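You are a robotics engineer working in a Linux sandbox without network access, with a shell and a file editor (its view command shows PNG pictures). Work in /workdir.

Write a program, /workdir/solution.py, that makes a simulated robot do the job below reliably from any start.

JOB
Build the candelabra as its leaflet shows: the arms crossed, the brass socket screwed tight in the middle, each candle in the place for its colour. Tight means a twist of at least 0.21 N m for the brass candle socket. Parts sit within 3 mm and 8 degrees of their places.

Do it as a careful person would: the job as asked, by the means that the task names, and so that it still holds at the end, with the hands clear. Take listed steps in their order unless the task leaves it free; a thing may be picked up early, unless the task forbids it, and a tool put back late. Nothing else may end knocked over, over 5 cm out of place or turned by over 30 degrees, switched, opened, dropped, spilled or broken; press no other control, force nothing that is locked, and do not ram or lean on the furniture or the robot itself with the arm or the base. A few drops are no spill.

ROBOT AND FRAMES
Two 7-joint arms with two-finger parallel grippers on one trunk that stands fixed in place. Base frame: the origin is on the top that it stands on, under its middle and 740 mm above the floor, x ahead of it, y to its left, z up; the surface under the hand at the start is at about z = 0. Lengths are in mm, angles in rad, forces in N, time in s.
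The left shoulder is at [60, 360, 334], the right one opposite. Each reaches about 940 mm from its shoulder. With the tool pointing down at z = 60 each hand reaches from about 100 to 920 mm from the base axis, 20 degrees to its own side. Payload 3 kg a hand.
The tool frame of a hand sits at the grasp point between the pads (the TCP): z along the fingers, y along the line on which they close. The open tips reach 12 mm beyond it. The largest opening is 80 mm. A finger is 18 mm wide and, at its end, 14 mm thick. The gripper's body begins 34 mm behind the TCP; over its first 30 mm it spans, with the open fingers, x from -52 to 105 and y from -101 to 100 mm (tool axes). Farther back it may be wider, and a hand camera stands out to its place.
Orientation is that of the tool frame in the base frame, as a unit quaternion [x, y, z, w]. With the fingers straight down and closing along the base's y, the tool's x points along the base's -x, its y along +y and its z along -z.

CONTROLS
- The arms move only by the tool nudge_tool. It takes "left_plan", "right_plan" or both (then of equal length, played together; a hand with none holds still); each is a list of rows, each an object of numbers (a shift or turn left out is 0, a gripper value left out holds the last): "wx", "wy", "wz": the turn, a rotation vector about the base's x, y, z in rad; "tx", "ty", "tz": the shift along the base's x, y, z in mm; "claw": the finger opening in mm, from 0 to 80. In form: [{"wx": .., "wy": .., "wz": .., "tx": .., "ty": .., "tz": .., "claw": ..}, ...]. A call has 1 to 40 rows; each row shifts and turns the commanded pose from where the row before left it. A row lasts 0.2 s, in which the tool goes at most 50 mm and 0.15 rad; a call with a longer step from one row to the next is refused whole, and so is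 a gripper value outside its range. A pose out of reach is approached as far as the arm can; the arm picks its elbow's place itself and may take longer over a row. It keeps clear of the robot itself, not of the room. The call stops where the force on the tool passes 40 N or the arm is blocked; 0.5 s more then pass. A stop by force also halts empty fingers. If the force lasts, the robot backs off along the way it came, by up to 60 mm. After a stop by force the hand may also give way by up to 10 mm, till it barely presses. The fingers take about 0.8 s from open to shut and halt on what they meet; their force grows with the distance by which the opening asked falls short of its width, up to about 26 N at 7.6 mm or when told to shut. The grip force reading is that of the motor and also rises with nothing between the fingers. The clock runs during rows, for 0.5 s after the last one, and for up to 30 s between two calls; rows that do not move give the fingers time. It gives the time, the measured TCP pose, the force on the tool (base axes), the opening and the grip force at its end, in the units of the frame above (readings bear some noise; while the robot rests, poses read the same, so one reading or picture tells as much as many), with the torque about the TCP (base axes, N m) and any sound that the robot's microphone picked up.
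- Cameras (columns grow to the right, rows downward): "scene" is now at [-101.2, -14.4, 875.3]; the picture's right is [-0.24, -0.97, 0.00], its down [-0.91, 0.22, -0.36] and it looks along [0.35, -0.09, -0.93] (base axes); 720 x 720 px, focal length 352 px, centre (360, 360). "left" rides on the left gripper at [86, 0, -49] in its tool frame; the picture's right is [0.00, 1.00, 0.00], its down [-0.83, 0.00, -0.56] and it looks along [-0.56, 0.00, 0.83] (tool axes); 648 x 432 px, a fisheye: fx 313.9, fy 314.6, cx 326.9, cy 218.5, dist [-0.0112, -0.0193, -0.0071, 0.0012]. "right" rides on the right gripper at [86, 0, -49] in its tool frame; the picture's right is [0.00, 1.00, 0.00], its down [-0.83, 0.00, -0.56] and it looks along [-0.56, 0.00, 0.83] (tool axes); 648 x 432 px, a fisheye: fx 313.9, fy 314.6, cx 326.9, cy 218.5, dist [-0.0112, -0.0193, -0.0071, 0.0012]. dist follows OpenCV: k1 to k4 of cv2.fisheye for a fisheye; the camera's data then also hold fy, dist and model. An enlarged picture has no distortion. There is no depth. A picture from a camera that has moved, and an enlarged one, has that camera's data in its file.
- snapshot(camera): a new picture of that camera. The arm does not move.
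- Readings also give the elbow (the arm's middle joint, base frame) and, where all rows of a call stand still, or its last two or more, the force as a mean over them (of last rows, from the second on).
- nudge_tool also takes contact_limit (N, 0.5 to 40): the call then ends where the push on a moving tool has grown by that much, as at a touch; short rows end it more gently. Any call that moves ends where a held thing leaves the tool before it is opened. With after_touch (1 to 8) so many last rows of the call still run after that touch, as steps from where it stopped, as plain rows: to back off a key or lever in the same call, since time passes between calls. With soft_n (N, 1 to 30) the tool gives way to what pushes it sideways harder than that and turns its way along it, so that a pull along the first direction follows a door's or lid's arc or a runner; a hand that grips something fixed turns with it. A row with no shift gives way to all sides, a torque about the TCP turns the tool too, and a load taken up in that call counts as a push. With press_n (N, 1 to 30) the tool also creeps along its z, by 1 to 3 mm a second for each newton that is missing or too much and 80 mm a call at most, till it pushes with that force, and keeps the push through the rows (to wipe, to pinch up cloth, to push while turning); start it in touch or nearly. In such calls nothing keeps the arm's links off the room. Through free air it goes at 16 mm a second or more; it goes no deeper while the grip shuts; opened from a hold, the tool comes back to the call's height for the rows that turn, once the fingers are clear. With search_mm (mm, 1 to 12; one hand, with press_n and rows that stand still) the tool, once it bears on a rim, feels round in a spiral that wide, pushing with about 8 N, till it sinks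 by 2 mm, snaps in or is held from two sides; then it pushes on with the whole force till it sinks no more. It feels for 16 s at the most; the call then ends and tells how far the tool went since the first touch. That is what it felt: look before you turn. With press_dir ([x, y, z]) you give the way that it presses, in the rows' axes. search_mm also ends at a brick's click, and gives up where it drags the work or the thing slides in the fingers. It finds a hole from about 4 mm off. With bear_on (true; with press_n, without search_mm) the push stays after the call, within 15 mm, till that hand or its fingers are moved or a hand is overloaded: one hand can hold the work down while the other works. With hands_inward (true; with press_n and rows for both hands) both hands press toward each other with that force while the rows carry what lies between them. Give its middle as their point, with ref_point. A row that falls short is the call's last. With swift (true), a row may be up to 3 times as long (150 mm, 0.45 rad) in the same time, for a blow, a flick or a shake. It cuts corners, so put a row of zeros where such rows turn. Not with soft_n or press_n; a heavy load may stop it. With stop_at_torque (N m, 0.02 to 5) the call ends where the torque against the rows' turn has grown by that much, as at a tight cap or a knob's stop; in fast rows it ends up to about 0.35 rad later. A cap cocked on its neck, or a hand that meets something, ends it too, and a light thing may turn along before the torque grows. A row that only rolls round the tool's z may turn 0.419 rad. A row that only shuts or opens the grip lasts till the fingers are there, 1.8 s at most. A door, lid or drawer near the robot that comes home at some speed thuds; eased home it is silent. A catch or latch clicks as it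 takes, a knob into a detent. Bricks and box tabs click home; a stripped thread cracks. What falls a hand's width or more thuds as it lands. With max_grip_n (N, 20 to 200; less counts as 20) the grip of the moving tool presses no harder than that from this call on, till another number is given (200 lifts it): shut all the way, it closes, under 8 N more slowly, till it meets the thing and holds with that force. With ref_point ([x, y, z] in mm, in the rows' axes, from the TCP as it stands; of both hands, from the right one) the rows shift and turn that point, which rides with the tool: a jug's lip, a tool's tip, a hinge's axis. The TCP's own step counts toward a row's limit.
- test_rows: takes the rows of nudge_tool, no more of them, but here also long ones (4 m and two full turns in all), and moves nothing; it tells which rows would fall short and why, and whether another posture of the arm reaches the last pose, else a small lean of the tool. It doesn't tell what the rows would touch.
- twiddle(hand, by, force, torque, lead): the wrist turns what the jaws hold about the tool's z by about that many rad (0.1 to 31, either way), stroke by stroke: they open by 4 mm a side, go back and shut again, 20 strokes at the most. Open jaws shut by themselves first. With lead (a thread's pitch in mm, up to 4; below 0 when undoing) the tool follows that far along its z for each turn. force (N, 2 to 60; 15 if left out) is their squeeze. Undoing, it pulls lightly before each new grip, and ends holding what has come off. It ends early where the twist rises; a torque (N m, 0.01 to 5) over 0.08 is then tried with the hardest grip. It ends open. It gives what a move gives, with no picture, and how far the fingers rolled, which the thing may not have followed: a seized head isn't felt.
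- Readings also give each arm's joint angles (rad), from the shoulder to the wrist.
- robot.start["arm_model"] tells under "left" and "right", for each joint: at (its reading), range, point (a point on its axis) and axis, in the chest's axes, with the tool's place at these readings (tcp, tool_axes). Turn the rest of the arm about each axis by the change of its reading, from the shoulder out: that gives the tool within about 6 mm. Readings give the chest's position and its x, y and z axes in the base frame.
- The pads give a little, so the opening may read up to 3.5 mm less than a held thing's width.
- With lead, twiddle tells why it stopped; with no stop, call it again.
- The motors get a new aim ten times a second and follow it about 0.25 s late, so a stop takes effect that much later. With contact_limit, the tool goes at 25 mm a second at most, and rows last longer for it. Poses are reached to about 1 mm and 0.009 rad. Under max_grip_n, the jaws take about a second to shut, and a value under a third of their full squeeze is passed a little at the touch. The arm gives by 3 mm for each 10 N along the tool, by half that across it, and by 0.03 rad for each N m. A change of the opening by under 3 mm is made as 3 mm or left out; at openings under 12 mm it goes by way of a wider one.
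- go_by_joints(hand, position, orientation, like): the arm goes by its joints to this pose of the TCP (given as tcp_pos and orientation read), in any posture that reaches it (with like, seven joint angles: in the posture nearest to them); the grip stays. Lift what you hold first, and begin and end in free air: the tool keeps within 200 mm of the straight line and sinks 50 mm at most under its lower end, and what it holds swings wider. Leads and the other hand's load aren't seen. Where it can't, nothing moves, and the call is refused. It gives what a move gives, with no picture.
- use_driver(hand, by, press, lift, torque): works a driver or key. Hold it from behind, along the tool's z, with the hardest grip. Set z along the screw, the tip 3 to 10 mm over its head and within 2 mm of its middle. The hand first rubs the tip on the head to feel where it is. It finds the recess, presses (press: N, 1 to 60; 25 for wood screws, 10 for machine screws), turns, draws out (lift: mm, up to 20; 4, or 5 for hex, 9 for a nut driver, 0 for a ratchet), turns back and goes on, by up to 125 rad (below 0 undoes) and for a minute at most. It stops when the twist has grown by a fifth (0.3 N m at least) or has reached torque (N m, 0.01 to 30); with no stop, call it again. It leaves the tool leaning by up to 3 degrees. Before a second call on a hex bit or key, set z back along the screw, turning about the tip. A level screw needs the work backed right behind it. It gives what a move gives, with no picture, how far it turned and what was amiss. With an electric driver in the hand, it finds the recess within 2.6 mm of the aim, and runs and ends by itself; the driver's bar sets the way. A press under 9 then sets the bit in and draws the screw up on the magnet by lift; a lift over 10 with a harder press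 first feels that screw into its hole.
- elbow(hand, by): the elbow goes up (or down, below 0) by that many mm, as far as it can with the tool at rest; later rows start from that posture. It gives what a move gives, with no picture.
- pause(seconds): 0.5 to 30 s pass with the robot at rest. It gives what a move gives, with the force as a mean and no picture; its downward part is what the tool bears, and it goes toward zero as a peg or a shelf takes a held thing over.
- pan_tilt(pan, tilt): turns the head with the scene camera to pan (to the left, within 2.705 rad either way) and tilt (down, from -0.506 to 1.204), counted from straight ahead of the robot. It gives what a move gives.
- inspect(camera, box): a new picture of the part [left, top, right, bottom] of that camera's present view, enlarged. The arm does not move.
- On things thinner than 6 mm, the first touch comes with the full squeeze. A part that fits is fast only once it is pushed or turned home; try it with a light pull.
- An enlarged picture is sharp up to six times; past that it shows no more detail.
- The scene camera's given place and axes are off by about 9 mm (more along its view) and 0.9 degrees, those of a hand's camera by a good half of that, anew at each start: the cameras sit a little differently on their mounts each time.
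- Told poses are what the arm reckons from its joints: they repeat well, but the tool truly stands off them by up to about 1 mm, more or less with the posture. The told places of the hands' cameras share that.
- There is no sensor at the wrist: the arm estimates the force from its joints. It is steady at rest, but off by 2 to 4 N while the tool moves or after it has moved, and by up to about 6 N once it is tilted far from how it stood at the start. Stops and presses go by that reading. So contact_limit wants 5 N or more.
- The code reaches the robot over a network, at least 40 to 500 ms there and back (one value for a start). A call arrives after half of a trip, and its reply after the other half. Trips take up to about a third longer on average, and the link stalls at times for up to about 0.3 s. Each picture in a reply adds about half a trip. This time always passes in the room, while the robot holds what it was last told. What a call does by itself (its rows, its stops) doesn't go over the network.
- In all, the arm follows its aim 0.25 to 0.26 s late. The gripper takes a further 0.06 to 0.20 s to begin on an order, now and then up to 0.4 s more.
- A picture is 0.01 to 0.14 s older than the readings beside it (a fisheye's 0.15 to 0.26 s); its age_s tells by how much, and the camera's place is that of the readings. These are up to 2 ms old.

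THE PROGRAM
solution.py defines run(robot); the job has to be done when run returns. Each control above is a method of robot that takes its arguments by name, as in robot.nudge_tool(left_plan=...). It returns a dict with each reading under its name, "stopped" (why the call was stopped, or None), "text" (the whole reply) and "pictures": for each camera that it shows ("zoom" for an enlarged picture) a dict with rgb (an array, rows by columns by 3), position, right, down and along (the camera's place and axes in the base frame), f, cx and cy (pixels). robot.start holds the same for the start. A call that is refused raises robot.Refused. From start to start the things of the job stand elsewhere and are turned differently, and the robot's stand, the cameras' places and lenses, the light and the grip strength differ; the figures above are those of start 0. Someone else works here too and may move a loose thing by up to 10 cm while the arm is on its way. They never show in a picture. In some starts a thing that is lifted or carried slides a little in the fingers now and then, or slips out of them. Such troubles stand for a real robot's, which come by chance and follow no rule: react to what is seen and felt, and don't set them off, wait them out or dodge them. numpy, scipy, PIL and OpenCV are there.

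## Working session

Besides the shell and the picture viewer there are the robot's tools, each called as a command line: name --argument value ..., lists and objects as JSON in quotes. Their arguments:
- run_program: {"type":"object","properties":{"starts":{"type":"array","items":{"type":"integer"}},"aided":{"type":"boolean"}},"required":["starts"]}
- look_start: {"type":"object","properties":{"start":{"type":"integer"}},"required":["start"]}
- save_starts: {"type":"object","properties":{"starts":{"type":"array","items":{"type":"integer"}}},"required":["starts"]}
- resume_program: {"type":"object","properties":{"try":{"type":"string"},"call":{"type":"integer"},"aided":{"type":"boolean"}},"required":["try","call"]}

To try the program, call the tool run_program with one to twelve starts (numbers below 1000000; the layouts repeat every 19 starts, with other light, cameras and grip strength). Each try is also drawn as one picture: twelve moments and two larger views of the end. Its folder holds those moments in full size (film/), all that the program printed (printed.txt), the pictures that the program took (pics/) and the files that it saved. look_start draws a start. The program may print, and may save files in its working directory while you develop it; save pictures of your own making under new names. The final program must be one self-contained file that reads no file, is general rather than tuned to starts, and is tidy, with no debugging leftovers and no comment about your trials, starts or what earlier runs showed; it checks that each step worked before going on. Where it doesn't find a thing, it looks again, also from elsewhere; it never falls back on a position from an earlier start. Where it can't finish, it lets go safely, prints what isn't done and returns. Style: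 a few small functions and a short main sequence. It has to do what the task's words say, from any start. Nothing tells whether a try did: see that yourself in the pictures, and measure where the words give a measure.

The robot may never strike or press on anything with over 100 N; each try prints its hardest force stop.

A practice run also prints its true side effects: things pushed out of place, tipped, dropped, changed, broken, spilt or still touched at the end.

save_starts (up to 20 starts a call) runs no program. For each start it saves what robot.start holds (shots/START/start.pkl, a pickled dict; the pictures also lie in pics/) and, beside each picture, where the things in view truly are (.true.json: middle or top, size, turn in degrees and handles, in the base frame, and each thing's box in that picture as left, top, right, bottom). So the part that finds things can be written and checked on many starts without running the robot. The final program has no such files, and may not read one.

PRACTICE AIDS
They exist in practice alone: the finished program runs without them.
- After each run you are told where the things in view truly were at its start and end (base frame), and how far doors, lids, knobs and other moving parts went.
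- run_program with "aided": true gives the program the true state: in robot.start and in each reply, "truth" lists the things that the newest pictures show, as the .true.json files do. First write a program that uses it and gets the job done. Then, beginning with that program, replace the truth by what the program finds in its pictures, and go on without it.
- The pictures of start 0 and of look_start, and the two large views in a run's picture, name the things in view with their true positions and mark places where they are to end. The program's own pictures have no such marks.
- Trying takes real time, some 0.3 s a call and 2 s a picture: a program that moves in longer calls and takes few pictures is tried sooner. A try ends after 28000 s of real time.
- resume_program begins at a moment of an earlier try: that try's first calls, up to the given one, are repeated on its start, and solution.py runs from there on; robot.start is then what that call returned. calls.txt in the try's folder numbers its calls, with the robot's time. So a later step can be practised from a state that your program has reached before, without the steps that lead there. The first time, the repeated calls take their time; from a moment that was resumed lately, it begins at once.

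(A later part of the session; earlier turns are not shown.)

```bash
cd /workdir/src; cat d_arms* e_hand* f_parts*
```

```text
# ---------------------------------------------------------------- the arms and the room they need

SIDES = {'right': -1, 'left': 1}
LOWEST = np.array([-2.862, -1.728, -2.862, 0.105, -2.862, -0.576, -3.648])
HIGHEST = np.array([2.862, 1.728, 2.862, 3.037, 2.862, 3.124, 2.077])
PARKED = np.array([-0.95, -0.5, 0, 2.35, 0, 0.3, 0])
SHOULDER, UPPER_ARM, FOREARM, WRIST = np.array([(60, -360, 334), (82.5, 0, 316), (-82.5, 0, 384), (-88, 0, 207)])


def chain(start, end, radius, count):
    """Balls in a row. Bodies are given as balls: x, y, z and radius."""
    return np.c_[np.linspace(start, end, count), np.full(count, radius)]


def placed(frame, balls):
    centres = balls[:, :3] @ np.swapaxes(frame[..., :3, :3], -1, -2) + frame[..., None, :3, 3]
    return np.concatenate([centres, np.broadcast_to(balls[:, 3:], centres.shape[:-1] + (1,))], -1)


def clearance(balls, obstacles):
    """The least gap to the obstacles, for one body or for each of many."""
    flat = balls.reshape(-1, 4)
    gaps = (cdist(flat[:, :3], obstacles[:, :3]) - obstacles[:, 3]).min(1) - flat[:, 3]
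    return gaps.reshape(balls.shape[:-1]).min(-1)


FAR = 1e7
TABLE = np.array([(300, 0, -FAR, FAR)])
TRUNK = np.vstack([chain((0, 0, 20), (0, 0, 800), 42, 22), [(40, 0, 80, 42)]]
                  + [chain((60, y, 30), (60, y, 250), 76, 6) for y in (-360, 360)]
                  + [chain((-20, y - 30, 40), (-20, y + 30, 40), 85, 2) for y in (-360, 360)]
                  + [chain((85, y - 35, -15), (85, y + 35, -15), 50, 3) for y in (-360, 360)])
COLUMNS = {side: chain((60, 360 * sign, 30), (60, 360 * sign, 334), 76, 7) for side, sign in SIDES.items()}
PALM = np.vstack([chain((0, -87, -51), (0, 87, -51), 17, 13), chain((0, -78, -82), (0, 78, -82), 28, 7),
                  [(94, 0, -65, 21), (60, 0, -84, 14), (0, 60, -140, 32), (0, -60, -140, 32)],
                  chain((-42, -7, -56), (-42, 7, -56), 13, 2), [(-38, 0, -76, 20)],
                  chain((0, 0, -140), (0, 0, -215), 48, 3)])


def fingers(gap):
    return np.array([(0, side * (gap / 2 + out), z, radius) for side in (-1, 1)
                     for out, z, radius in ((7, 5, 10), (8, -7, 11), (16, -24, 13))])


def pointing(heading, tilt=0.0):
    """Tool axes: the camera looks toward the heading, and the fingers lean that way by the tilt."""
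    return about(2, heading) @ about(1, -tilt) @ np.diag([-1, 1, -1])


def forward(side, q):
    """The tool's pose and the arm's balls for one set of joint angles or for many."""
    mirror = np.array([1, -SIDES[side], 1])
    turns = list(accumulate((about(axis, q[..., n]) for n, axis in enumerate((2, 1, 2, 1, 2, 1, 2))), np.matmul))
    elbow = SHOULDER + turns[2] @ UPPER_ARM
    wrist = elbow + turns[3] @ FOREARM
    tool = np.zeros(q.shape[:-1] + (4, 4)) + np.eye(4)
    tool[..., :3, :3], tool[..., :3, 3] = turns[6] * np.outer(mirror, mirror), (wrist + turns[5] @ WRIST) * mirror
    links = [(elbow, 95), (wrist, 60), (wrist + 75 * turns[5][..., 1], 50), (wrist - 75 * turns[5][..., 1], 50)]
    links += [(wrist + turns[3] @ (0, 0, -back), 72) for back in (110, 200, 290)]
    links += [(SHOULDER + turns[2] @ (0, 0, up), 85) for up in (110, 220)]
    return tool, np.stack([np.insert(centre * mirror, 3, radius, -1) for centre, radius in links], -2)


def inverse(side, tool):
    """All joint angles that reach a tool pose, in fine steps of the last joint."""
    mirror = np.array([1, -SIDES[side], 1])
    q7 = np.arange(LOWEST[6], HIGHEST[6], 0.02)
    hand = tool[:3, :3] * np.outer(mirror, mirror) @ about(2, -q7)
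    span = tool[:3, 3] * mirror - hand @ WRIST - SHOULDER
    upper, fore = norm(UPPER_ARM), norm(FOREARM)
    with np.errstate(invalid='ignore'):
        q4 = np.arccos(((span ** 2).sum(1) - upper ** 2 - fore ** 2) / (2 * upper * fore))
        q4 += np.arctan2(UPPER_ARM[0], UPPER_ARM[2]) - np.arctan2(FOREARM[0], FOREARM[2])
        in_forearm, in_hand = about(1, -q4) @ UPPER_ARM + FOREARM, np.einsum('nji,nj->ni', hand, span)
        roll = np.arcsin(-in_hand[:, 1] / in_forearm[:, 0])
    found = []
    for q5, sign in product((roll, np.pi - roll), (1, -1)):
        q6 = np.arctan2(in_forearm[:, 0] * np.cos(q5), in_forearm[:, 2]) - np.arctan2(in_hand[:, 0], in_hand[:, 2])
        arm = hand @ about(1, -q6) @ about(2, -q5) @ about(1, -q4)
        found.append(np.c_[np.arctan2(sign * arm[:, 1, 2], sign * arm[:, 0, 2]), sign * np.arccos(np.clip(arm[:, 2, 2], -1, 1)),
                           np.arctan2(sign * arm[:, 2, 1], -sign * arm[:, 2, 0]), q4, q5, q6, q7])
    q = (np.vstack(found) - LOWEST) % (2 * np.pi) + LOWEST
    return q[((q > LOWEST + 0.04) & (q < HIGHEST - 0.04)).all(1)]


def own_room(side, tool, arm):
    """How far the wrist and the palm stay outside the margins that the robot keeps around its bases."""
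    palm = clearance(placed(tool, PALM), np.vstack(list(COLUMNS.values())))
    return np.minimum(clearance(arm[..., 1:2, :], COLUMNS[side]) - 94, palm - 28)


def posture(side, tool, obstacles, near=None):
    """The easiest clear joint angles for a tool pose, with their strain; infinite strain if there are none."""
    q = inverse(side, tool)[::2]
    if len(q):
        arm = forward(side, q)[1]
        room = own_room(side, tool, arm)
        strain = 5 * np.maximum(0.35 - np.minimum(q - LOWEST, HIGHEST - q), 0).sum(1) + 0.1 * np.maximum(20 - room, 0)
        strain += 0.4 * abs(q[:, [2, 4]]).sum(1) + 0.1 * abs(q[:, 6]) + 3 * np.maximum(1 - q[:, 3], 0)
        order = np.argsort(strain if near is None else strain + 2 * abs(q - near).sum(1))
        few = order[((room > -15) & (arm[:, 0, 2] > 330))[order]][:24:2]
        for n in few[clearance(arm[few], obstacles) > 8] if len(few) else ():
            return q[n], strain[n]
    return None, np.inf


def route(side, start, goal, obstacles, load, chance):
    """The quickest clear way between two postures, as postures between which the joints go straight."""
    def room(q):
        tool, arm = forward(side, q)
        body = np.concatenate([arm, placed(tool, np.vstack([PALM, load]))], -2)
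        return np.minimum(clearance(body, obstacles), own_room(side, tool, arm) + 10)

    stops = [start, goal] + [np.array([swing, 0, 0, 2.0, 0, 1.15, roll]) for swing in (-0.9, 0, 0.9) for roll in (-2, 0)]
    for q in (start, goal):
        tool = forward(side, q)[0]
        for lift in (50, 110, 180, 280):
            q = posture(side, raised(tool, lift), obstacles, q)[0]
            if q is None:
                break
            stops.append(q)
    detours = np.clip(chance.choice(stops, 60) + chance.normal(0, 0.4, (60, 7)), LOWEST + 0.2, HIGHEST - 0.2)
    stops = stops[:2] + [q for q in stops[2:] if room(q) > 8]
    usual, stops = len(stops), np.vstack([stops, detours[room(detours) > 25]])
    need = np.minimum(room(stops) - 3, 20)
    toll = np.where(np.arange(len(stops)) < usual, 0.3, 1.5)
    lengths = cdist(stops, stops, 'chebyshev') + toll + toll[:, None]
    while True:
        before, way = dijkstra(lengths, indices=0, return_predecessors=True)[1], [1]
        while way[0] > 0:
            way.insert(0, before[way[0]])
        if way[0] < 0:
            raise Setback('no clear way for the %s arm' % side)
        for a, b in zip(way, way[1:]):
            if room(np.linspace(stops[a], stops[b], int(lengths[a, b] / 0.07))).min() < min(need[a], need[b]):
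                lengths[a, b] = lengths[b, a] = 0
                break
        else:
            return stops[way]
# ---------------------------------------------------------------- a hand

def row(step):
    return dict(zip(('tx', 'ty', 'tz', 'wx', 'wy', 'wz'), map(float, step)))


class Hand:
    """One arm with its gripper and its camera."""

    def __init__(self, robot, side):
        self.robot, self.side = robot, side
        self.shoulder = SHOULDER * (1, -SIDES[side], 1)
        self.read(robot.start)
        self.aim, self.hover = self.tool, 0
        self.lens = robot.start['pictures'][side]
        self.camera = inv(self.tool) @ View(self.lens, np.eye(4)).told
        self.mount = np.eye(4)
        self.part = self.hold = None
        self.verdicts = {}

    def read(self, reply):
        at, turned, self.joints, self.force, self.torque, self.gap = (
            np.array(reply['%s_%s' % (self.side, name)]) for name in
            ('tcp_pos', 'orientation', 'joint angles', 'ft_force', 'wrist_torque', 'finger_gap'))
        self.tool = pose(at, Rotation.from_quat(turned).as_matrix())

    def call(self, control, **arguments):
        reply = getattr(self.robot, control)(**arguments)
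        self.read(reply)
        reply['stopped'] = reply['stopped'] or 'out of reach' in reply['text']
        if reply['stopped']:
            self.aim = self.tool
        if self.part and self.gap < self.part.kind.width - 9:
            name, self.part = self.part.kind.name, None
            raise Setback('the %s slipped out of the fingers' % name)
        return reply

    def nudge(self, rows, **options):
        return self.call('nudge_tool', **{self.side + '_plan': rows}, **options)['stopped']

    def follow(self, poses, step=25, rest=0, **options):
        """Goes straight from pose to pose, step mm a row. Tells whether it came through without a stop."""
        rows = []
        for goal in poses:
            way, self.aim = difference(self.aim, goal), goal
            count = int(min(max(norm(way[:3]) / step, norm(way[3:]) / min(step / 150, 0.14)) + 1, 36))
            rows += [row(way / count)] * count
        rows += [{'tx': 0}] * rest
        return not any(self.nudge(rows[n:n + 40], **options) for n in range(0, len(rows), 40))

    def glide(self, goal, step=25, rest=0, **options):
        return self.follow([goal], step, rest, **options)

    def probe(self, depth, step, limit):
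        """Goes straight down till the push has grown by the limit. Tells whether it went the whole depth."""
        start = self.aim
        through = self.glide(raised(start, -depth), step, contact_limit=limit)
        self.aim = raised(start, -depth if through else (self.tool - start)[2, 3])
        return through

    def lift(self):
        """Goes straight up to the height from which the hand came down."""
        if self.aim[2, 3] < self.hover - 1:
            self.glide(raised(self.aim, self.hover - self.aim[2, 3]), 15)

    def swing(self, start, end, goal=None):
        """Goes by the joints, in stages so short that the tool keeps near the straight line."""
        poses = forward(self.side, np.linspace(start, end, 15))[0]
        path, goal = poses[:, :3, 3], poses[-1] if goal is None else goal
        if norm(path - np.linspace(path[0], path[-1], 15), axis=1).max() > 150 or path[:, 2].min() < path[[0, -1], 2].min() - 35:
            self.swing(start, (start + end) / 2)
            return self.swing((start + end) / 2, end, goal)
        try:
            through = not self.call('go_by_joints', hand=self.side, position=goal[:3, 3].tolist(), like=end.tolist(),
                                    orientation=Rotation.from_matrix(goal[:3, :3]).as_quat().tolist())['stopped']
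        except self.robot.Refused:
            through = self.follow([*poses[2:-1:2], goal], 35)
        if not through or norm(self.tool - goal) > 10:
            self.aim = self.tool
            raise Setback('the %s arm did not get through' % self.side)
        self.aim = goal

    def reaches(self, tool):
        """Asks the robot whether any posture of this arm reaches a pose."""
        if label(tool) not in self.verdicts:
            reply = self.robot.test_rows(**{self.side + '_plan': [row(difference(self.aim, tool))]})
            self.verdicts[label(tool)] = 'no clear posture' not in reply['text']
        return self.verdicts[label(tool)]

    def jaws(self, opening, **options):
        self.nudge([{'claw': float(np.clip(opening, 0, 80))}], **options)

    def rest(self, seconds=0.5):
        self.call('pause', seconds=seconds)

    def overview(self):
        return View(self.robot.snapshot(camera=self.side)['pictures'][self.side], self.mount)

    def look(self, point, radius):
        """An enlarged view of the ball around a point."""
        lens = View(self.lens, self.mount)
        local = carry(lens.frame @ inv(self.tool @ self.camera @ self.mount), point)
        half = np.clip(radius * lens.pixels_per_mm(local), 54, 200)
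        x, y = np.clip(lens.project(local), half, np.array(lens.rgb.shape[1::-1]) - half)
        reply = self.robot.inspect(camera=self.side, box=[int(x - half), int(y - half), int(x + half), int(y + half)])
        return View(reply['pictures']['zoom'], self.mount)

    def load(self):
        """The fingers and what they hold, as balls in the tool frame."""
        return np.vstack([fingers(self.gap)] + ([placed(self.hold, self.part.kind.balls)] if self.part else []))

    def body(self, joints=None):
        tool, arm = forward(self.side, self.joints if joints is None else joints)
        return np.vstack([arm, np.r_[self.shoulder, 125], placed(tool, np.vstack([PALM, self.load()]))])

    def heading_to(self, point):
        return np.arctan2(*(point - self.shoulder)[1::-1])

    def parked(self):
        return norm(self.tool - forward(self.side, PARKED)[0]) < 15
# ---------------------------------------------------------------- the parts and the leaflet's steps

@dataclass(eq=False)
class Kind:
    name: str
    shape: object
    balls: np.ndarray
    height: float
    width: float        # between the fingers
    grip: float         # height on the part of the pads' middle
    tint: tuple         # shares of red, green and blue
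    keyed: bool = False


@dataclass(eq=False)
class Part:
    kind: Kind
    frame: np.ndarray
    seat: object = None

    def balls(self):
        return placed(self.frame, self.kind.balls)

    def lies(self):
        return bool(lean_of(self.frame) > 0.6)

    def middle(self):
        return carry(self.frame, (0, 0, self.kind.height / 2))


@dataclass(eq=False)
class Seat:
    """A part's place in the frame of the foot, and the peg or cup that takes it."""
    kind: Kind
    place: np.ndarray
    peg: object
    level: float        # height of the place over the peg's origin
    entry: float        # height of the peg's top over the place
    drop: float = 0.0   # how far the part has to slide by itself, since the peg would meet the palm
    thread: float = 0.0  # how far it has to be screwed down
    arm: object = None  # the seat of the arm that carries this one


SILVER, BRASS, WOOD = (0.34, 0.33, 0.33), (0.44, 0.36, 0.2), (0.47, 0.29, 0.24)


def post(low, high, radius, count):
    return chain((0, 0, low), (0, 0, high), radius, count)


def arm_kind(name, reach):
    ends = [(x, 0, z, radius) for x in (-reach, reach) for z, radius in ((4, 13), (19, 6))]
    balls = np.vstack([chain((-reach, 0, 4), (reach, 0, 4), 7, reach // 6), ends, [(0, 0, 2, 14)]])
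    return Kind(name, arm_shape(reach), balls, 9, 28, 11, SILVER, True)


def candle_kind(colour, tint):
    return Kind(colour + ' candle', TAPER, post(8, 86, 11, 8), 90, 21, 67, tint)


FOOT = Kind('foot', Compound((BASE, 0), (STEM, 0)),
            np.vstack([post(35, 128, 6.5, 13), [(0, 0, 5, 26)], np.insert(ring(38, 0)[0][::6], 3, 19, 1)]), 134, 9, 106, SILVER, True)
LONG_BEAD = Kind('long bead', bead_shape(10.55, 12.95, 34), post(10, 24, 14, 3), 34, 26, 21, WOOD)
ROUND_BEAD = Kind('round bead', bead_shape(10.12, 16.41, 26), post(13, 13, 17, 1), 26, 33, 15, WOOD)
LONG_ARM, SHORT_ARM = arm_kind('long arm', 100), arm_kind('short arm', 68)
COLLAR = Kind('brass collar', RING, post(6, 6, 13.5, 1), 12, 24, 11, BRASS)
PAN = Kind('drip pan', DISH, np.insert(ring(15, 3)[0][::8], 3, 10, 1), 9, 46, 11, SILVER)
BRASS_SOCKET = Kind('brass socket', socket_shape(15, 11.85), post(10, 29, 17, 3), 40, 30, 26, BRASS)
SILVER_SOCKET = Kind('silver socket', socket_shape(13.75, 11.85), post(10, 29, 16, 3), 40, 27.5, 26, SILVER)
CANDLES = RED, CREAM, ORANGE = (candle_kind('red', (0.62, 0.16, 0.22)), candle_kind('cream', (0.37, 0.35, 0.28)),
                                candle_kind('orange', (0.6, 0.28, 0.12)))
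RACK = Kind('rack', Block(230, 48, 0, 26), np.vstack([chain((-104, y, 13), (104, y, 13), 16, 13) for y in (-12, 12)]), 26, 48, 13, (0.42, 0.32, 0.26), True)


def leaflet_steps():
    """The seats in the leaflet's order. The long arm lies along x and the short one along y."""
    steps, z, palm = [], 29.9, 33
    for kind in (LONG_BEAD, LONG_ARM, ROUND_BEAD, SHORT_ARM, COLLAR, PAN, BRASS_SOCKET):
        place = upright((0, 0, z), np.pi / 2 * (kind is SHORT_ARM))
        drop = max(FOOT.height - z - kind.grip - palm, 0)
        steps.append(Seat(kind, place, FOOT.shape, z, FOOT.height - z, drop, 5 * (kind is BRASS_SOCKET)))
        z += 3 if kind is PAN else kind.height
    ends = [(arm, arm.place @ pose((x, 0, 0))) for arm, reach in ((steps[1], 100), (steps[3], 68)) for x in (reach, -reach)]
    steps += [Seat(PAN, raised(end, 9), ARM_END, 9, 16, arm=arm) for arm, end in ends]
    steps += [Seat(SILVER_SOCKET, raised(end, 12), Compound((DISH, 0), (PIN, 0)), 3, 13, arm=arm) for arm, end in ends]
    cups = [(RED, steps[6]), (CREAM, steps[-2]), (CREAM, steps[-1]), (ORANGE, steps[-4]), (ORANGE, steps[-3])]
    return steps + [Seat(kind, raised(cup.place, 18), cup.kind.shape, 18, 22, arm=cup.arm) for kind, cup in cups]


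STEPS = leaflet_steps()
KINDS = list(dict.fromkeys([FOOT, RACK] + [seat.kind for seat in STEPS]))
```

```bash
cd /workdir/src; cat g_cell*
```

```text
# ---------------------------------------------------------------- planning moves

HEADINGS = np.arange(24) * np.pi / 12
TILTS = (0, 0.25, 0.5, -0.25, -0.5, -0.7)
HOVER = 50
NOTHING = np.zeros((0, 4))


class Cell:
    """The two hands and what is known to stand on the table."""

    def __init__(self, robot):
        self.hands = [Hand(robot, side) for side in SIDES]
        self.troubles = (Setback, robot.Refused)
        self.room = np.vstack([TRUNK, chain((560, -760, 150), (560, 760, 150), 150, 28), (600 + FAR, 0, 0, FAR)])
        self.parts, self.handled = [], None
        self.chance = np.random.default_rng(0)
        self.setbacks, self.site_ready = 0, False

    @property
    def foot(self):
        return next((part for part in self.parts if part.kind is FOOT), None)

    def put_foot(self, frame):
        """Notes where the foot stands, with all that is seated on it."""
        change = upright(frame[:3, 3] * (1, 1, 0), yaw_of(frame)) @ inv(self.foot.frame)
        for part in self.built():
            part.frame = change @ part.frame

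    def built(self):
        return [part for part in self.parts if part.seat or part.kind is FOOT]

    def seated(self, seat):
        return next((part for part in self.parts if part.seat is seat), None)

    def place(self, seat):
        """Where a seat is now. The arms have some play on the stem."""
        arm = seat.arm and self.seated(seat.arm)
        return (arm.frame @ inv(seat.arm.place) if arm else self.foot.frame) @ seat.place

    def loose(self, kind):
        return [part for part in self.parts if part.kind is kind and not part.seat]

    def missing(self):
        needed = Counter([FOOT, RACK] + [seat.kind for seat in STEPS])
        return list((needed - Counter(part.kind for part in self.parts)).elements())

    def held(self):
        return next((hand.part for hand in self.hands if hand.part), None)

    def ready_first(self):
        return sorted(self.hands, key=Hand.parked)

    def other(self, hand):
        return self.hands[hand is self.hands[0]]

    def things(self, *without):
        """The balls of the room and of the parts on the table."""
        return np.vstack([self.room] + [part.balls() for part in self.parts if part not in without])

    def obstacles(self, hand, *without):
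        """What stands in a hand's way while the other arm is parked."""
        return np.vstack([self.things(hand.part, *without), self.other(hand).body(PARKED)])


def travel(cell, hand, q, goal=None):
    """Takes an arm to a posture by a clear way."""
    obstacles = np.vstack([TABLE, cell.things(hand.part, cell.other(hand).part), cell.other(hand).body()])
    way, hand.hover = route(hand.side, hand.joints, q, obstacles, hand.load(), cell.chance), 0
    for n in range(1, len(way)):
        hand.swing(way[n - 1], way[n], goal if n == len(way) - 1 else None)
    hand.hover = hand.aim[2, 3]


def park(cell, hand):
    if not hand.parked():
        travel(cell, hand, PARKED)


def visit(cell, hand, tool):
    """Takes a hand to a pose in free air, if it can get there."""
    obstacles = np.vstack([TABLE, cell.obstacles(hand)])
    q, strain = posture(hand.side, tool, obstacles, hand.joints)
    if strain > 3 or clearance(placed(tool, np.vstack([PALM, hand.load()])), obstacles) < 15:
        return False
    park(cell, cell.other(hand))
    if not hand.reaches(tool):
        return False
    travel(cell, hand, q, tool)
    hand.rest()
    return True


def lookouts(cell, point):
    """Takes the hands in turn to poses over a point of the candelabra."""
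    height = max(part.balls()[:, 2].max() for part in cell.built()) + 55
    for hand, off in product(cell.ready_first(), (0.8, -0.8, 0, 1.6, -1.6)):
        if visit(cell, hand, pose((*point[:2], height), pointing(hand.heading_to(point) + off))):
            yield hand


class Reach:
    """Rates tool poses that a hand comes down to from a hover, among given obstacles."""

    def __init__(self, cell, hand, obstacles, gap, hover, touched=TABLE):
        self.cell, self.hand, self.obstacles, self.hover = cell, hand, obstacles, hover
        self.body, self.touched, self.known = np.vstack([PALM, fingers(gap)]), touched, {}

    def __call__(self, tool):
        if label(tool) not in self.known:
            self.known[label(tool)] = self.rate(tool)
        return self.known[label(tool)]

    def rate(self, tool):
        """The cost of a tool pose, and the posture for the hover."""
        side, way = self.hand.side, np.array([raised(tool, z) for z in np.linspace(0, self.hover, 4)])
        room = clearance(placed(way, self.body), self.obstacles).min()
        if min(room, clearance(placed(tool, PALM), self.touched)) < 3:
            return np.inf, None
        obstacles = np.vstack([TABLE, self.obstacles])
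        low, low_strain = posture(side, tool, obstacles)
        high, high_strain = (None, np.inf) if low is None else posture(side, way[-1], obstacles, low)
        if high is None or abs(high - low).max() > 0.9:
            return np.inf, None
        cost = max(low_strain, high_strain) + 0.12 * max(25 - room, 0) + 1.2 * (np.pi - lean_of(tool))
        return cost + 0.05 * abs(high - self.hand.joints).max() + self.cell.setbacks * self.cell.chance.random(), high


def grasps(part, tilts):
    """Tool poses that hold a part by its sides, with the finger tips off the table."""
    kind, axis, rolls = part.kind, part.frame[:3, 2], [0]
    if kind is FOOT:
        headings = yaw_of(part.frame) + HEADINGS[::6]
    elif kind.keyed:
        headings = yaw_of(part.frame) + np.add.outer((0, np.pi), (-0.5, -0.25, 0, 0.25, 0.5)).ravel()
    elif part.lies():
        headings, rolls = np.arctan2(axis[1], axis[0]) + HEADINGS[::12], (0, -0.25, 0.25)
    else:
        headings = HEADINGS
    for heading, tilt, roll in product(headings, tilts, rolls):
        pads = carry(part.frame, (0, 0, kind.grip))
        pads[2] = max(pads[2], 9 * (np.cos(tilt) + abs(np.sin(tilt))) + 1.8)
        yield pose(pads, pointing(heading) @ about(0, roll) @ about(1, -tilt)) @ pose((0, 0, -3 - 20 * abs(roll)))


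def poses_of(kind, frame):
    """The poses in which a part fills the same place."""
    return [rolled(frame, yaw) for yaw in ((0, np.pi) if kind.keyed else HEADINGS)]


def seat_reach(cell, hand, seat):
    obstacles = cell.obstacles(hand)
    beside = obstacles[norm(obstacles[:, :2] - cell.place(seat)[:2, 3], axis=1) > 17]
    return Reach(cell, hand, beside, seat.kind.width + 12, seat.entry - seat.drop + 75)


def seat_cost(cell, hand, seat):
    reach = seat_reach(cell, hand, seat)
    return min(reach(tool)[0] for tool in grasps(Part(seat.kind, raised(cell.place(seat), seat.drop)), [0]))


@dataclass
class Move:
    cost: float
    hand: Hand
    part: Part
    grasp: np.ndarray       # the tool in the frame of the part
    pick: np.ndarray        # posture over the part
    goal: np.ndarray        # the part's pose when it is let go
    put: np.ndarray         # posture over the goal

    def stops(self):
        ends = [(self.goal, self.put)] + ([] if self.hand.part else [(self.part.frame, self.pick)])
        return [tool for frame, q in ends for tool in (frame @ self.grasp, forward(self.hand.side, q)[0])]


def picks(cell, hand, part, tilts, extra=NOTHING):
    """The ways in which an empty hand can get hold of a part: cost, grasp and the posture over it."""
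    obstacles = np.vstack([cell.obstacles(hand, part), extra])
    reach = Reach(cell, hand, obstacles, part.kind.width + 16, HOVER, np.vstack([TABLE, part.balls()]))
    rated = [(*reach(tool), inv(part.frame) @ tool) for tool in grasps(part, tilts)]
    return [(cost + 0.4 * hand.parked(), grasp, over) for cost, over, grasp in rated if over is not None]


def holds(cell, hand, part, tilts):
    """The picks of a part; while a part is held, only that hold."""
    if hand.part is part:
        return [(0, inv(hand.hold), hand.joints)]
    return [] if cell.held() else picks(cell, hand, part, tilts)


def moves(part, ways, goals, put):
    """The moves that join one of the ways to hold a part with one of its goals."""
    for (pick_cost, grasp, over_part), goal in product(ways, goals):
        put_cost, over_goal = put(goal @ grasp)
        if over_goal is not None:
            yield Move(pick_cost + put_cost + 0.15 * abs(over_goal - over_part).max(), put.hand, part, grasp, over_part, goal, over_goal)


def cheapest(cell, found):
    """The cheapest move that the robot says it can make, or None. The hand that it does not need is parked."""
    for move in sorted(found, key=lambda move: move.cost):
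        park(cell, cell.other(move.hand))
        if all(map(move.hand.reaches, move.stops())):
            return move


def plan_seating(cell, seat):
    """The best way to take a part straight from above and seat it, or None."""
    goals = poses_of(seat.kind, raised(cell.place(seat), seat.drop))
    found = []
    for hand in cell.hands:
        put = seat_reach(cell, hand, seat)
        for part in cell.loose(seat.kind):
            if not part.lies():
                found += moves(part, holds(cell, hand, part, [0]), goals, put)
    return cheapest(cell, found)


def plan_stroke(cell, socket):
    """The best long clockwise turn that a hand can give the socket, or None."""
    found = []
    for hand in cell.hands:
        reach = Reach(cell, hand, cell.obstacles(hand, socket), socket.kind.width + 16, HOVER)
        for cost, grasp, over in picks(cell, hand, socket, [0]):
            q = over
            for angle in HEADINGS[1:12]:
                before, (more, q) = q, reach(rolled(socket.frame, -angle) @ grasp)
                if q is None or abs(q - before).max() > 0.6:
                    break
                cost = max(cost, more)
                found.append(Move(cost + 8 / angle, hand, socket, grasp, over, rolled(socket.frame, -angle), q))
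    return cheapest(cell, found)


def finished(foot, seats=STEPS):
    """The balls of the candelabra on a foot."""
    return np.vstack([placed(foot, FOOT.balls)] + [placed(foot @ seat.place, seat.kind.balls) for seat in seats])


def hemmed_in(cell, part, hands):
    """Tells whether none of the hands could take a part straight from above once the candelabra has grown."""
    seats = STEPS[:max(n for n, seat in enumerate(STEPS) if seat.kind is part.kind)]
    ways = [way for hand in hands for way in picks(cell, hand, part, [0], finished(cell.foot.frame, seats))]
    return part.lies() or all(cost > 4 for cost, _, _ in ways)


def rehearse(cell, foot):
    """How hard it is to reach all seats, and the candles in the rack, with the foot in this pose."""
    trial, cost = copy(cell), 0
    trial.parts = [part for part in cell.parts if part.kind in (RACK, *CANDLES)]
    if clearance(finished(foot), trial.things()) < 12:
        return np.inf
    trial.parts.append(Part(FOOT, foot))
    if any(hemmed_in(trial, part, cell.hands) for kind in CANDLES for part in trial.loose(kind)):
        return np.inf
    for seat in STEPS:
        cost = max(cost, min(seat_cost(trial, hand, seat) for hand in cell.hands))
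        trial.parts.append(Part(seat.kind, trial.place(seat), seat))
    return cost


def free_spots(cell, part, obstacles):
    """A few places on the table with much room around them, the nearer the better."""
    spots = grid((200, 400), 20) + (370, 0)
    obstacles = obstacles[obstacles[:, 2] - obstacles[:, 3] < 250]
    gaps, way = cdist(spots, obstacles[:, :2]) - obstacles[:, 3], norm(spots - part.frame[:2, 3], axis=1)
    size = (norm(part.kind.balls[:, :2], axis=1) + part.kind.balls[:, 3]).max()
    tall = obstacles[:, 2] + obstacles[:, 3] > 55
    merit = np.minimum(gaps.min(1) - size, 40) + np.minimum(gaps[:, tall].min(1), 220 if part is cell.foot else 130) / 2
    merit -= 0.03 * way + 0.5 * np.maximum(300 - cdist(spots, [(60, 360), (60, -360)]).min(1), 0)
    for _ in range(12):
        best = merit.argmax()
        yield np.r_[spots[best], 0]
        merit[norm(spots - spots[best], axis=1) < 70] = -np.inf


def plan_setting_aside(cell, part, suits):
    """The best way to stand a part on a free spot, one that suits if there is any.

    A lying part that cannot be stood up as it lies is laid down with its top toward the robot."""
    kind = part.kind
    ways = {hand: holds(cell, hand, part, TILTS) for hand in cell.hands}
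    obstacles = np.vstack([cell.things(*cell.built()) if part is cell.foot else cell.things(part)]
                          + [finished(cell.foot.frame, STEPS[:4])] * (part is not cell.foot))
    spots = list(free_spots(cell, part, obstacles))
    standing = [upright((0, 0, 0), yaw) for yaw in HEADINGS]
    lying = [frame @ pose((0, 0, kind.width / 2), about(1, np.pi / 2)) for frame in standing[10:15]] if part.lies() else []
    for stances, choosy in ((standing, True), (standing, False), (lying, False)):
        for spot in spots:
            goals = [shifted(stance, spot) for stance in stances]
            goals = [goal for goal in goals if clearance(placed(goal, kind.balls), obstacles) > 8]
            if goals and (not choosy or suits(goals[0])):
                move = cheapest(cell, [move for hand in cell.hands for move in moves(
                    part, ways[hand], goals, Reach(cell, hand, cell.obstacles(hand, part), kind.width + 16, HOVER))])
                if move:
                    return move
    raise Setback('no way to move the ' + kind.name)
```

```bash
cd /workdir/src; cat h_work* j_cal* k_main*
```

```text
# ---------------------------------------------------------------- handling the parts

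LEAD = 1.25     # of the thread
TWIST = 0.3     # N m


def measure(shape, frame, view, reach, slack, yaws=(0,), step=0.7):
    """Fits a shape near the frame where it is expected. Reach is how far to search along each axis."""
    frames = [pose(frame[:3, 3], about(2, yaw) @ frame[:3, :3]) for yaw in yaws]
    return fit(shape, frames, view, grid(reach, step), slack, blur_mm=0.6 * step)


def close_up(hand, kind, frame, radius=42):
    return hand.look(carry(frame, (0, 0, max(kind.height - 30, kind.height / 2))), radius)


def locate(hand, part):
    """Looks closely at a part and corrects its pose."""
    kind, turns = part.kind, part.kind.keyed or part.lies()
    frame, seen = measure(kind.shape, part.frame, close_up(hand, kind, part.frame), (5, 5, 6) if part.seat else (13, 13, 0),
                          (3, 3, 3 if part.seat else 0.5, 0, 0, 0.1 * turns), (-0.08, 0, 0.08) if turns else (0,))
    if seen < 0.45:
        raise Setback('the %s is not where it was' % kind.name)
    part.frame = frame


def approach(cell, move):
    """Brings the open fingers around a part."""
    hand, part = move.hand, move.part
    if abs(hand.gap - part.kind.width - 16) > 3:
        hand.jaws(part.kind.width + 16)
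    travel(cell, hand, move.pick, raised(part.frame @ move.grasp, HOVER))
    hand.rest()
    locate(hand, part)
    if not (hand.glide(raised(part.frame @ move.grasp, 22)) and hand.probe(22, 5, 10)):
        raise Setback('the fingers met something beside the ' + part.kind.name)


def grip(hand, kind):
    hand.jaws(0)
    if abs(hand.gap + 1 - kind.width) > 3.5:
        hand.jaws(kind.width + 16)
        raise Setback('the fingers missed the ' + kind.name)


def take(cell, move):
    hand, part = move.hand, move.part
    cell.handled = part
    if not hand.part:
        approach(cell, move)
        grip(hand, part.kind)
        hand.part, hand.hold = part, inv(hand.tool) @ part.frame
        hand.glide(raised(hand.aim, 45), 12)


def measure_hold(hand, view):
    """Finds how the held part sits in the fingers."""
    kind, tool = hand.part.kind, view.told @ inv(hand.camera)
    axes, pivot = tool[:3, :3], pose((0, 0, 3))
    frames = [tool @ pivot @ pose(axes=about(1, lean)) @ inv(pivot) @ hand.hold for lean in (0, -0.12, 0.12)]
    offsets = (grid((3, 1, 5), 0.7) + (0, 0, 2)) @ axes.T
    frame, seen = fit(kind.shape, frames, view, offsets, (2, 2, 2, 0.01, 0.05, 0.05 * kind.keyed), axes)
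    if seen < 0.3:
        raise Setback('the %s does not sit well in the fingers' % kind.name)
    hand.hold = inv(tool) @ frame


def measure_peg(cell, hand, seat, goal):
    """Looks at the peg from two heights and at the held part. Gives the part's place."""
    peg, top = raised(cell.place(seat), -seat.level), carry(cell.place(seat), (0, 0, seat.entry))
    on_stem = seat.peg is FOOT.shape
    stack = np.vstack([NOTHING] + [part.balls() for part in cell.parts if part.seat and on_stem])
    hand.rest(0.8)
    far = hand.look(top - (0, 0, 75), 80) if on_stem else hand.look(top - (0, 0, 10), 40)
    far.cover = np.vstack([stack, placed(hand.tool, hand.load())])
    slack = (2, 2, 0.6, 0.002, 0.002, 0.05 * on_stem)
    found, seen = measure(seat.peg, peg, far, (11, 11, 0), slack)
    if seen < 0.25:
        raise Setback('the place for the %s is not where it was' % seat.kind.name)
    shift = (found - peg)[:3, 3] * (1, 1, 0)
    hand.glide(shifted(raised(goal, seat.entry - seat.drop + 28), shift) @ inv(hand.hold), rest=3)
    measure_hold(hand, hand.look(carry(hand.tool @ hand.hold, (0, 0, hand.part.kind.height / 2)), 34))
    near = hand.look(top + shift - (0, 0, 8), 18 if on_stem else 28)
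    near.cover = stack[stack[:, 2] < 105]
    found, seen = refine(seat.peg, found, [far, near], slack)
    tip = carry(found, (0, 0, seat.level + seat.entry))
    return upright(tip - (0, 0, seat.entry), yaw_of(goal) + difference(peg, found)[5])


def let_go(hand):
    part, hand.part = hand.part, None
    part.frame = hand.tool @ hand.hold
    hand.jaws(part.kind.width + 12)


def lower(cell, hand, seat, goal):
    """Brings the held part down on its peg. Tells whether it went on."""
    place = measure_peg(cell, hand, seat, goal)
    cell.put_foot(shifted(cell.foot.frame, (place - cell.place(seat))[:3, 3]))
    if not seat.kind.keyed:
        place = upright(place[:3, 3], yaw_of(hand.tool @ hand.hold))
    hand.glide(raised(place, seat.entry + 7) @ inv(hand.hold), 12)
    hand.probe(seat.entry - seat.drop - seat.thread + 6.5, 2.5, 7 if seat.arm else 14)
    return (hand.tool @ hand.hold - place)[2, 3] < seat.drop + seat.thread + 3


def sighted(hand, kind, place):
    """The pose of a part that is seen to sit in a place, or None."""
    frame, seen = measure(kind.shape, place, close_up(hand, kind, place, 75 if kind.keyed else 42), (2, 2, 5),
                          (0.5, 0.5, 3, 0.03, 0.03, 0.1 * kind.keyed), np.linspace(-0.1, 0.1, 7) if kind.keyed else (0,))
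    miss = difference(place, frame)
    if seen > 0.25 and norm(miss[:3]) < 3 and abs(miss[3:]).max() < 0.14:
        return upright(place[:3, 3], yaw_of(frame))


def check_seat(cell, hand, part, place):
    """Makes sure by a picture that a part sits in a place; in doubt, looks from elsewhere too."""
    frame, others = sighted(hand, part.kind, place), islice(lookouts(cell, place[:3, 3]), 2)
    while frame is None:
        hand = next(others, None)
        if hand is None:
            raise Setback('the %s is not in its place' % part.kind.name)
        frame = sighted(hand, part.kind, place)
    part.frame = frame


def put_on(cell, move, seat):
    hand, part = move.hand, move.part
    travel(cell, hand, move.put, raised(move.goal @ move.grasp, seat.entry - seat.drop + 75))
    for _ in range(4):
        if lower(cell, hand, seat, move.goal):
            break
        hand.lift()
    else:
        raise Setback('the %s would not go on' % part.kind.name)
    let_go(hand)
    hand.glide(raised(hand.aim, seat.entry - seat.drop + 30), 15, rest=2)
    check_seat(cell, hand, part, raised(cell.place(seat), seat.thread))
    part.seat = seat


def stroke(hand, angle):
    """Turns the socket, bearing down so that the foot stays put. Tells whether its twist ended the turn."""
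    grip(hand, BRASS_SOCKET)
    hand.glide(raised(hand.aim, -4))
    through = hand.glide(raised(rolled(hand.aim, angle), angle * LEAD / (2 * np.pi)), 12, stop_at_torque=TWIST)
    hand.jaws(BRASS_SOCKET.width + 12)
    return not through


def screw(cell, seat):
    """Screws the socket down till two strokes in a row are ended by its twist."""
    socket = cell.seated(seat)
    move = plan_stroke(cell, socket)
    if not move:
        raise Setback('no way to turn the brass socket')
    hand, angle = move.hand, difference(socket.frame, move.goal)[5]
    approach(cell, move)
    start, tight = raised(hand.aim, (cell.place(seat) - socket.frame)[2, 3] + 3), 0
    for _ in range(int(45 / -angle)):
        hand.glide(start)
        tight = tight + 1 if stroke(hand, angle) else 0
        if tight == 2:
            hand.glide(raised(hand.aim, 40), 15, rest=2)
            return check_seat(cell, hand, socket, cell.place(seat))
    raise Setback('the brass socket does not get tight')


def set_aside(cell, part, suits=lambda frame: True):
    """Stands a part on a free spot of the table."""
    move = plan_setting_aside(cell, part, suits)
    hand, tool = move.hand, move.goal @ move.grasp
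    take(cell, move)
    travel(cell, hand, move.put, raised(tool, HOVER))
    hand.glide(raised(tool, 12))
    hand.probe(13, 2.5, 8)
    if part is cell.foot:
        cell.put_foot(move.goal)
    let_go(hand)
    part.frame = move.goal
    hand.lift()
# ---------------------------------------------------------------- calibrating the cameras

def best_mount(hand, foot, sights):
    """The camera's mount and the foot's place that agree best with the sightings of the foot."""
    marks = np.array([(0, 0, 8), (0, 0, 130)])

    def misfit(x):
        errors = [x[:3] / 6, x[3:6] / 0.01, (x[6:] - foot[:2, 3]) / 20]
        for told, sighted in sights:
            seen = carry(sighted, marks)
            miss = carry(inv(told @ pose(x[:3], turn(x[3:6]))), marks + (*x[6:], 0)) - seen
            errors.append((miss - 0.8 * unit(seen) * (miss * unit(seen)).sum(1, keepdims=True)).ravel() / 0.25)
        return np.concatenate(errors)

    x = least_squares(misfit, np.r_[difference(np.eye(4), hand.mount), foot[:2, 3]], loss='soft_l1', x_scale='jac').x
    return pose(x[:3], turn(x[3:6])), upright((*x[6:], 0), yaw_of(foot))


def calibrate(cell, hand):
    """Looks at the foot from several sides to learn how the camera sits on the hand."""
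    foot, sights, shape = cell.foot, [], Compound((BASE, 0), (THREAD, 0))
    stands = [(0, 290, 0), (1.3, 180, 0), (1.2, 225, 70), (-1.2, 225, -50), (-1.3, 180, 0), (0, 180, 0),
              (0.7, 300, 0), (-0.7, 300, 0), (0.6, 190, 0), (-0.6, 190, 0), (2, 200, 0), (-2, 200, 0)]
    for off, height, ahead in stands:
        axes = pointing(hand.heading_to(foot.middle()) + off)
        if len(sights) < 6 and visit(cell, hand, pose(foot.frame[:3, 3] + (0, 0, height) - ahead * axes[:, 0], axes)):
            view, slack = hand.look(foot.middle(), 100), (9, 9, 9, 0.015, 0.015, 0)
            found, _ = fit(shape, [raised(foot.frame, z) for z in (0, -7, 7)], view, grid((28, 28, 0), 1.4), slack, blur_mm=0.9)
            found, seen = refine(shape, found, [view], slack)
            if seen < 0.3 or sights[1:] and norm((found - foot.frame)[:2, 3]) > 6:
                raise Setback('the foot is not where it was')
            sights.append((view.told, inv(view.frame) @ found))
            hand.mount, foot.frame = best_mount(hand, foot.frame, sights)
    if len(sights) < 4:
        raise Setback('too few sights of the foot')
# ---------------------------------------------------------------- the job

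def rise(cell):
    """Takes both hands up and back from where they start."""
    for hand in cell.hands:
        x, y, z = hand.aim[:3, 3]
        hand.glide(pose((min(x, 440), y, max(z, 400)), hand.aim[:3, :3]), 40)


def recover(cell):
    """Lifts the hands clear, looks where the foot is and forgets what may have moved."""
    cell.setbacks += 1
    for hand in cell.hands:
        hand.lift()
    if cell.foot and cell.held() is cell.foot:
        set_aside(cell, cell.foot)
    if cell.foot:
        track_foot(cell)
    if cell.site_ready:
        orient(cell)
    if cell.held() and (cell.setbacks > 1 or not cell.site_ready):
        set_aside(cell, cell.held())
    doubtful = cell.parts if cell.setbacks > 1 or cell.handled and cell.handled.kind in CANDLES else [cell.handled]
    if not cell.held():
        cell.parts = [part for part in cell.parts if part in cell.built() or part not in doubtful]


def persist(cell, step, *arguments):
    """Does a step, and after a setback takes stock and tries again."""
    cell.setbacks = 0
    for attempt in range(6):
        try:
            if attempt:
                recover(cell)
            return step(cell, *arguments)
        except cell.troubles as setback:
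            print('Setback:', setback)
    raise Setback('gave up after six tries')


def prepare(cell):
    rise(cell)
    persist(cell, find_leaflet)
    persist(cell, survey, [FOOT])
    for hand in reversed(cell.hands):
        persist(cell, calibrate, hand)
    persist(cell, find_leaflet)


def choose_site(cell):
    """Chooses the way of the long arm; a foot that stands too cramped is first moved."""
    for limit in (4, 6, np.inf):
        choices = [rolled(cell.foot.frame, yaw) for yaw in (0, np.pi / 2)]
        costs = [rehearse(cell, foot) for foot in choices]
        if min(costs) < limit:
            return cell.put_foot(choices[np.argmin(costs)])
        set_aside(cell, cell.foot, lambda foot: rehearse(cell, foot) < 3)
        orient(cell)
    raise Setback('no room for the candelabra')


def make_room(cell):
    """Settles where the candelabra is to grow, and moves the parts that it would hem in."""
    orient(cell)
    if not cell.seated(STEPS[1]):
        choose_site(cell)
    for kind in (ROUND_BEAD, SHORT_ARM, COLLAR, PAN, BRASS_SOCKET, SILVER_SOCKET):
        for part in cell.loose(kind):
            if hemmed_in(cell, part, cell.hands):
                clear_for(cell, part, cell.hands)
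    cell.site_ready = True


def clear_for(cell, part, hands):
    """Stands a part where one of the hands can take it straight from above."""
    set_aside(cell, part, lambda frame: not hemmed_in(cell, Part(part.kind, frame), hands))


def fill(cell, seat):
    """Puts a part in its seat; one that lies or stands awkwardly is first stood on a free spot."""
    survey(cell, KINDS)
    if not cell.site_ready:
        make_room(cell)
    for _ in range(4):
        move = plan_seating(cell, seat)
        if move:
            take(cell, move)
            return put_on(cell, move, seat)
        hands = [hand for hand in cell.hands if seat_cost(cell, hand, seat) < np.inf]
        if not hands:
            break
        clear_for(cell, cell.held() or cell.loose(seat.kind)[0], hands)
    raise Setback('no way to bring the %s to its place' % seat.kind.name)


def withdraw(cell):
    """Puts down what is still held and takes the hands away."""
    for hand in cell.ready_first():
        hand.lift()
        if hand.part:
            set_aside(cell, hand.part)
        park(cell, hand)


def run(robot):
    cell = Cell(robot)
    try:
        prepare(cell)
        for seat in STEPS:
            persist(cell, fill, seat)
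            if seat.thread:
                persist(cell, screw, seat)
                persist(cell, orient)
    except cell.troubles as setback:
        print('Not done (%s):' % setback, ', '.join(seat.kind.name for seat in STEPS if not cell.seated(seat)))
    try:
        withdraw(cell)
    except cell.troubles as setback:
        print('The hands are not parked:', setback)
```

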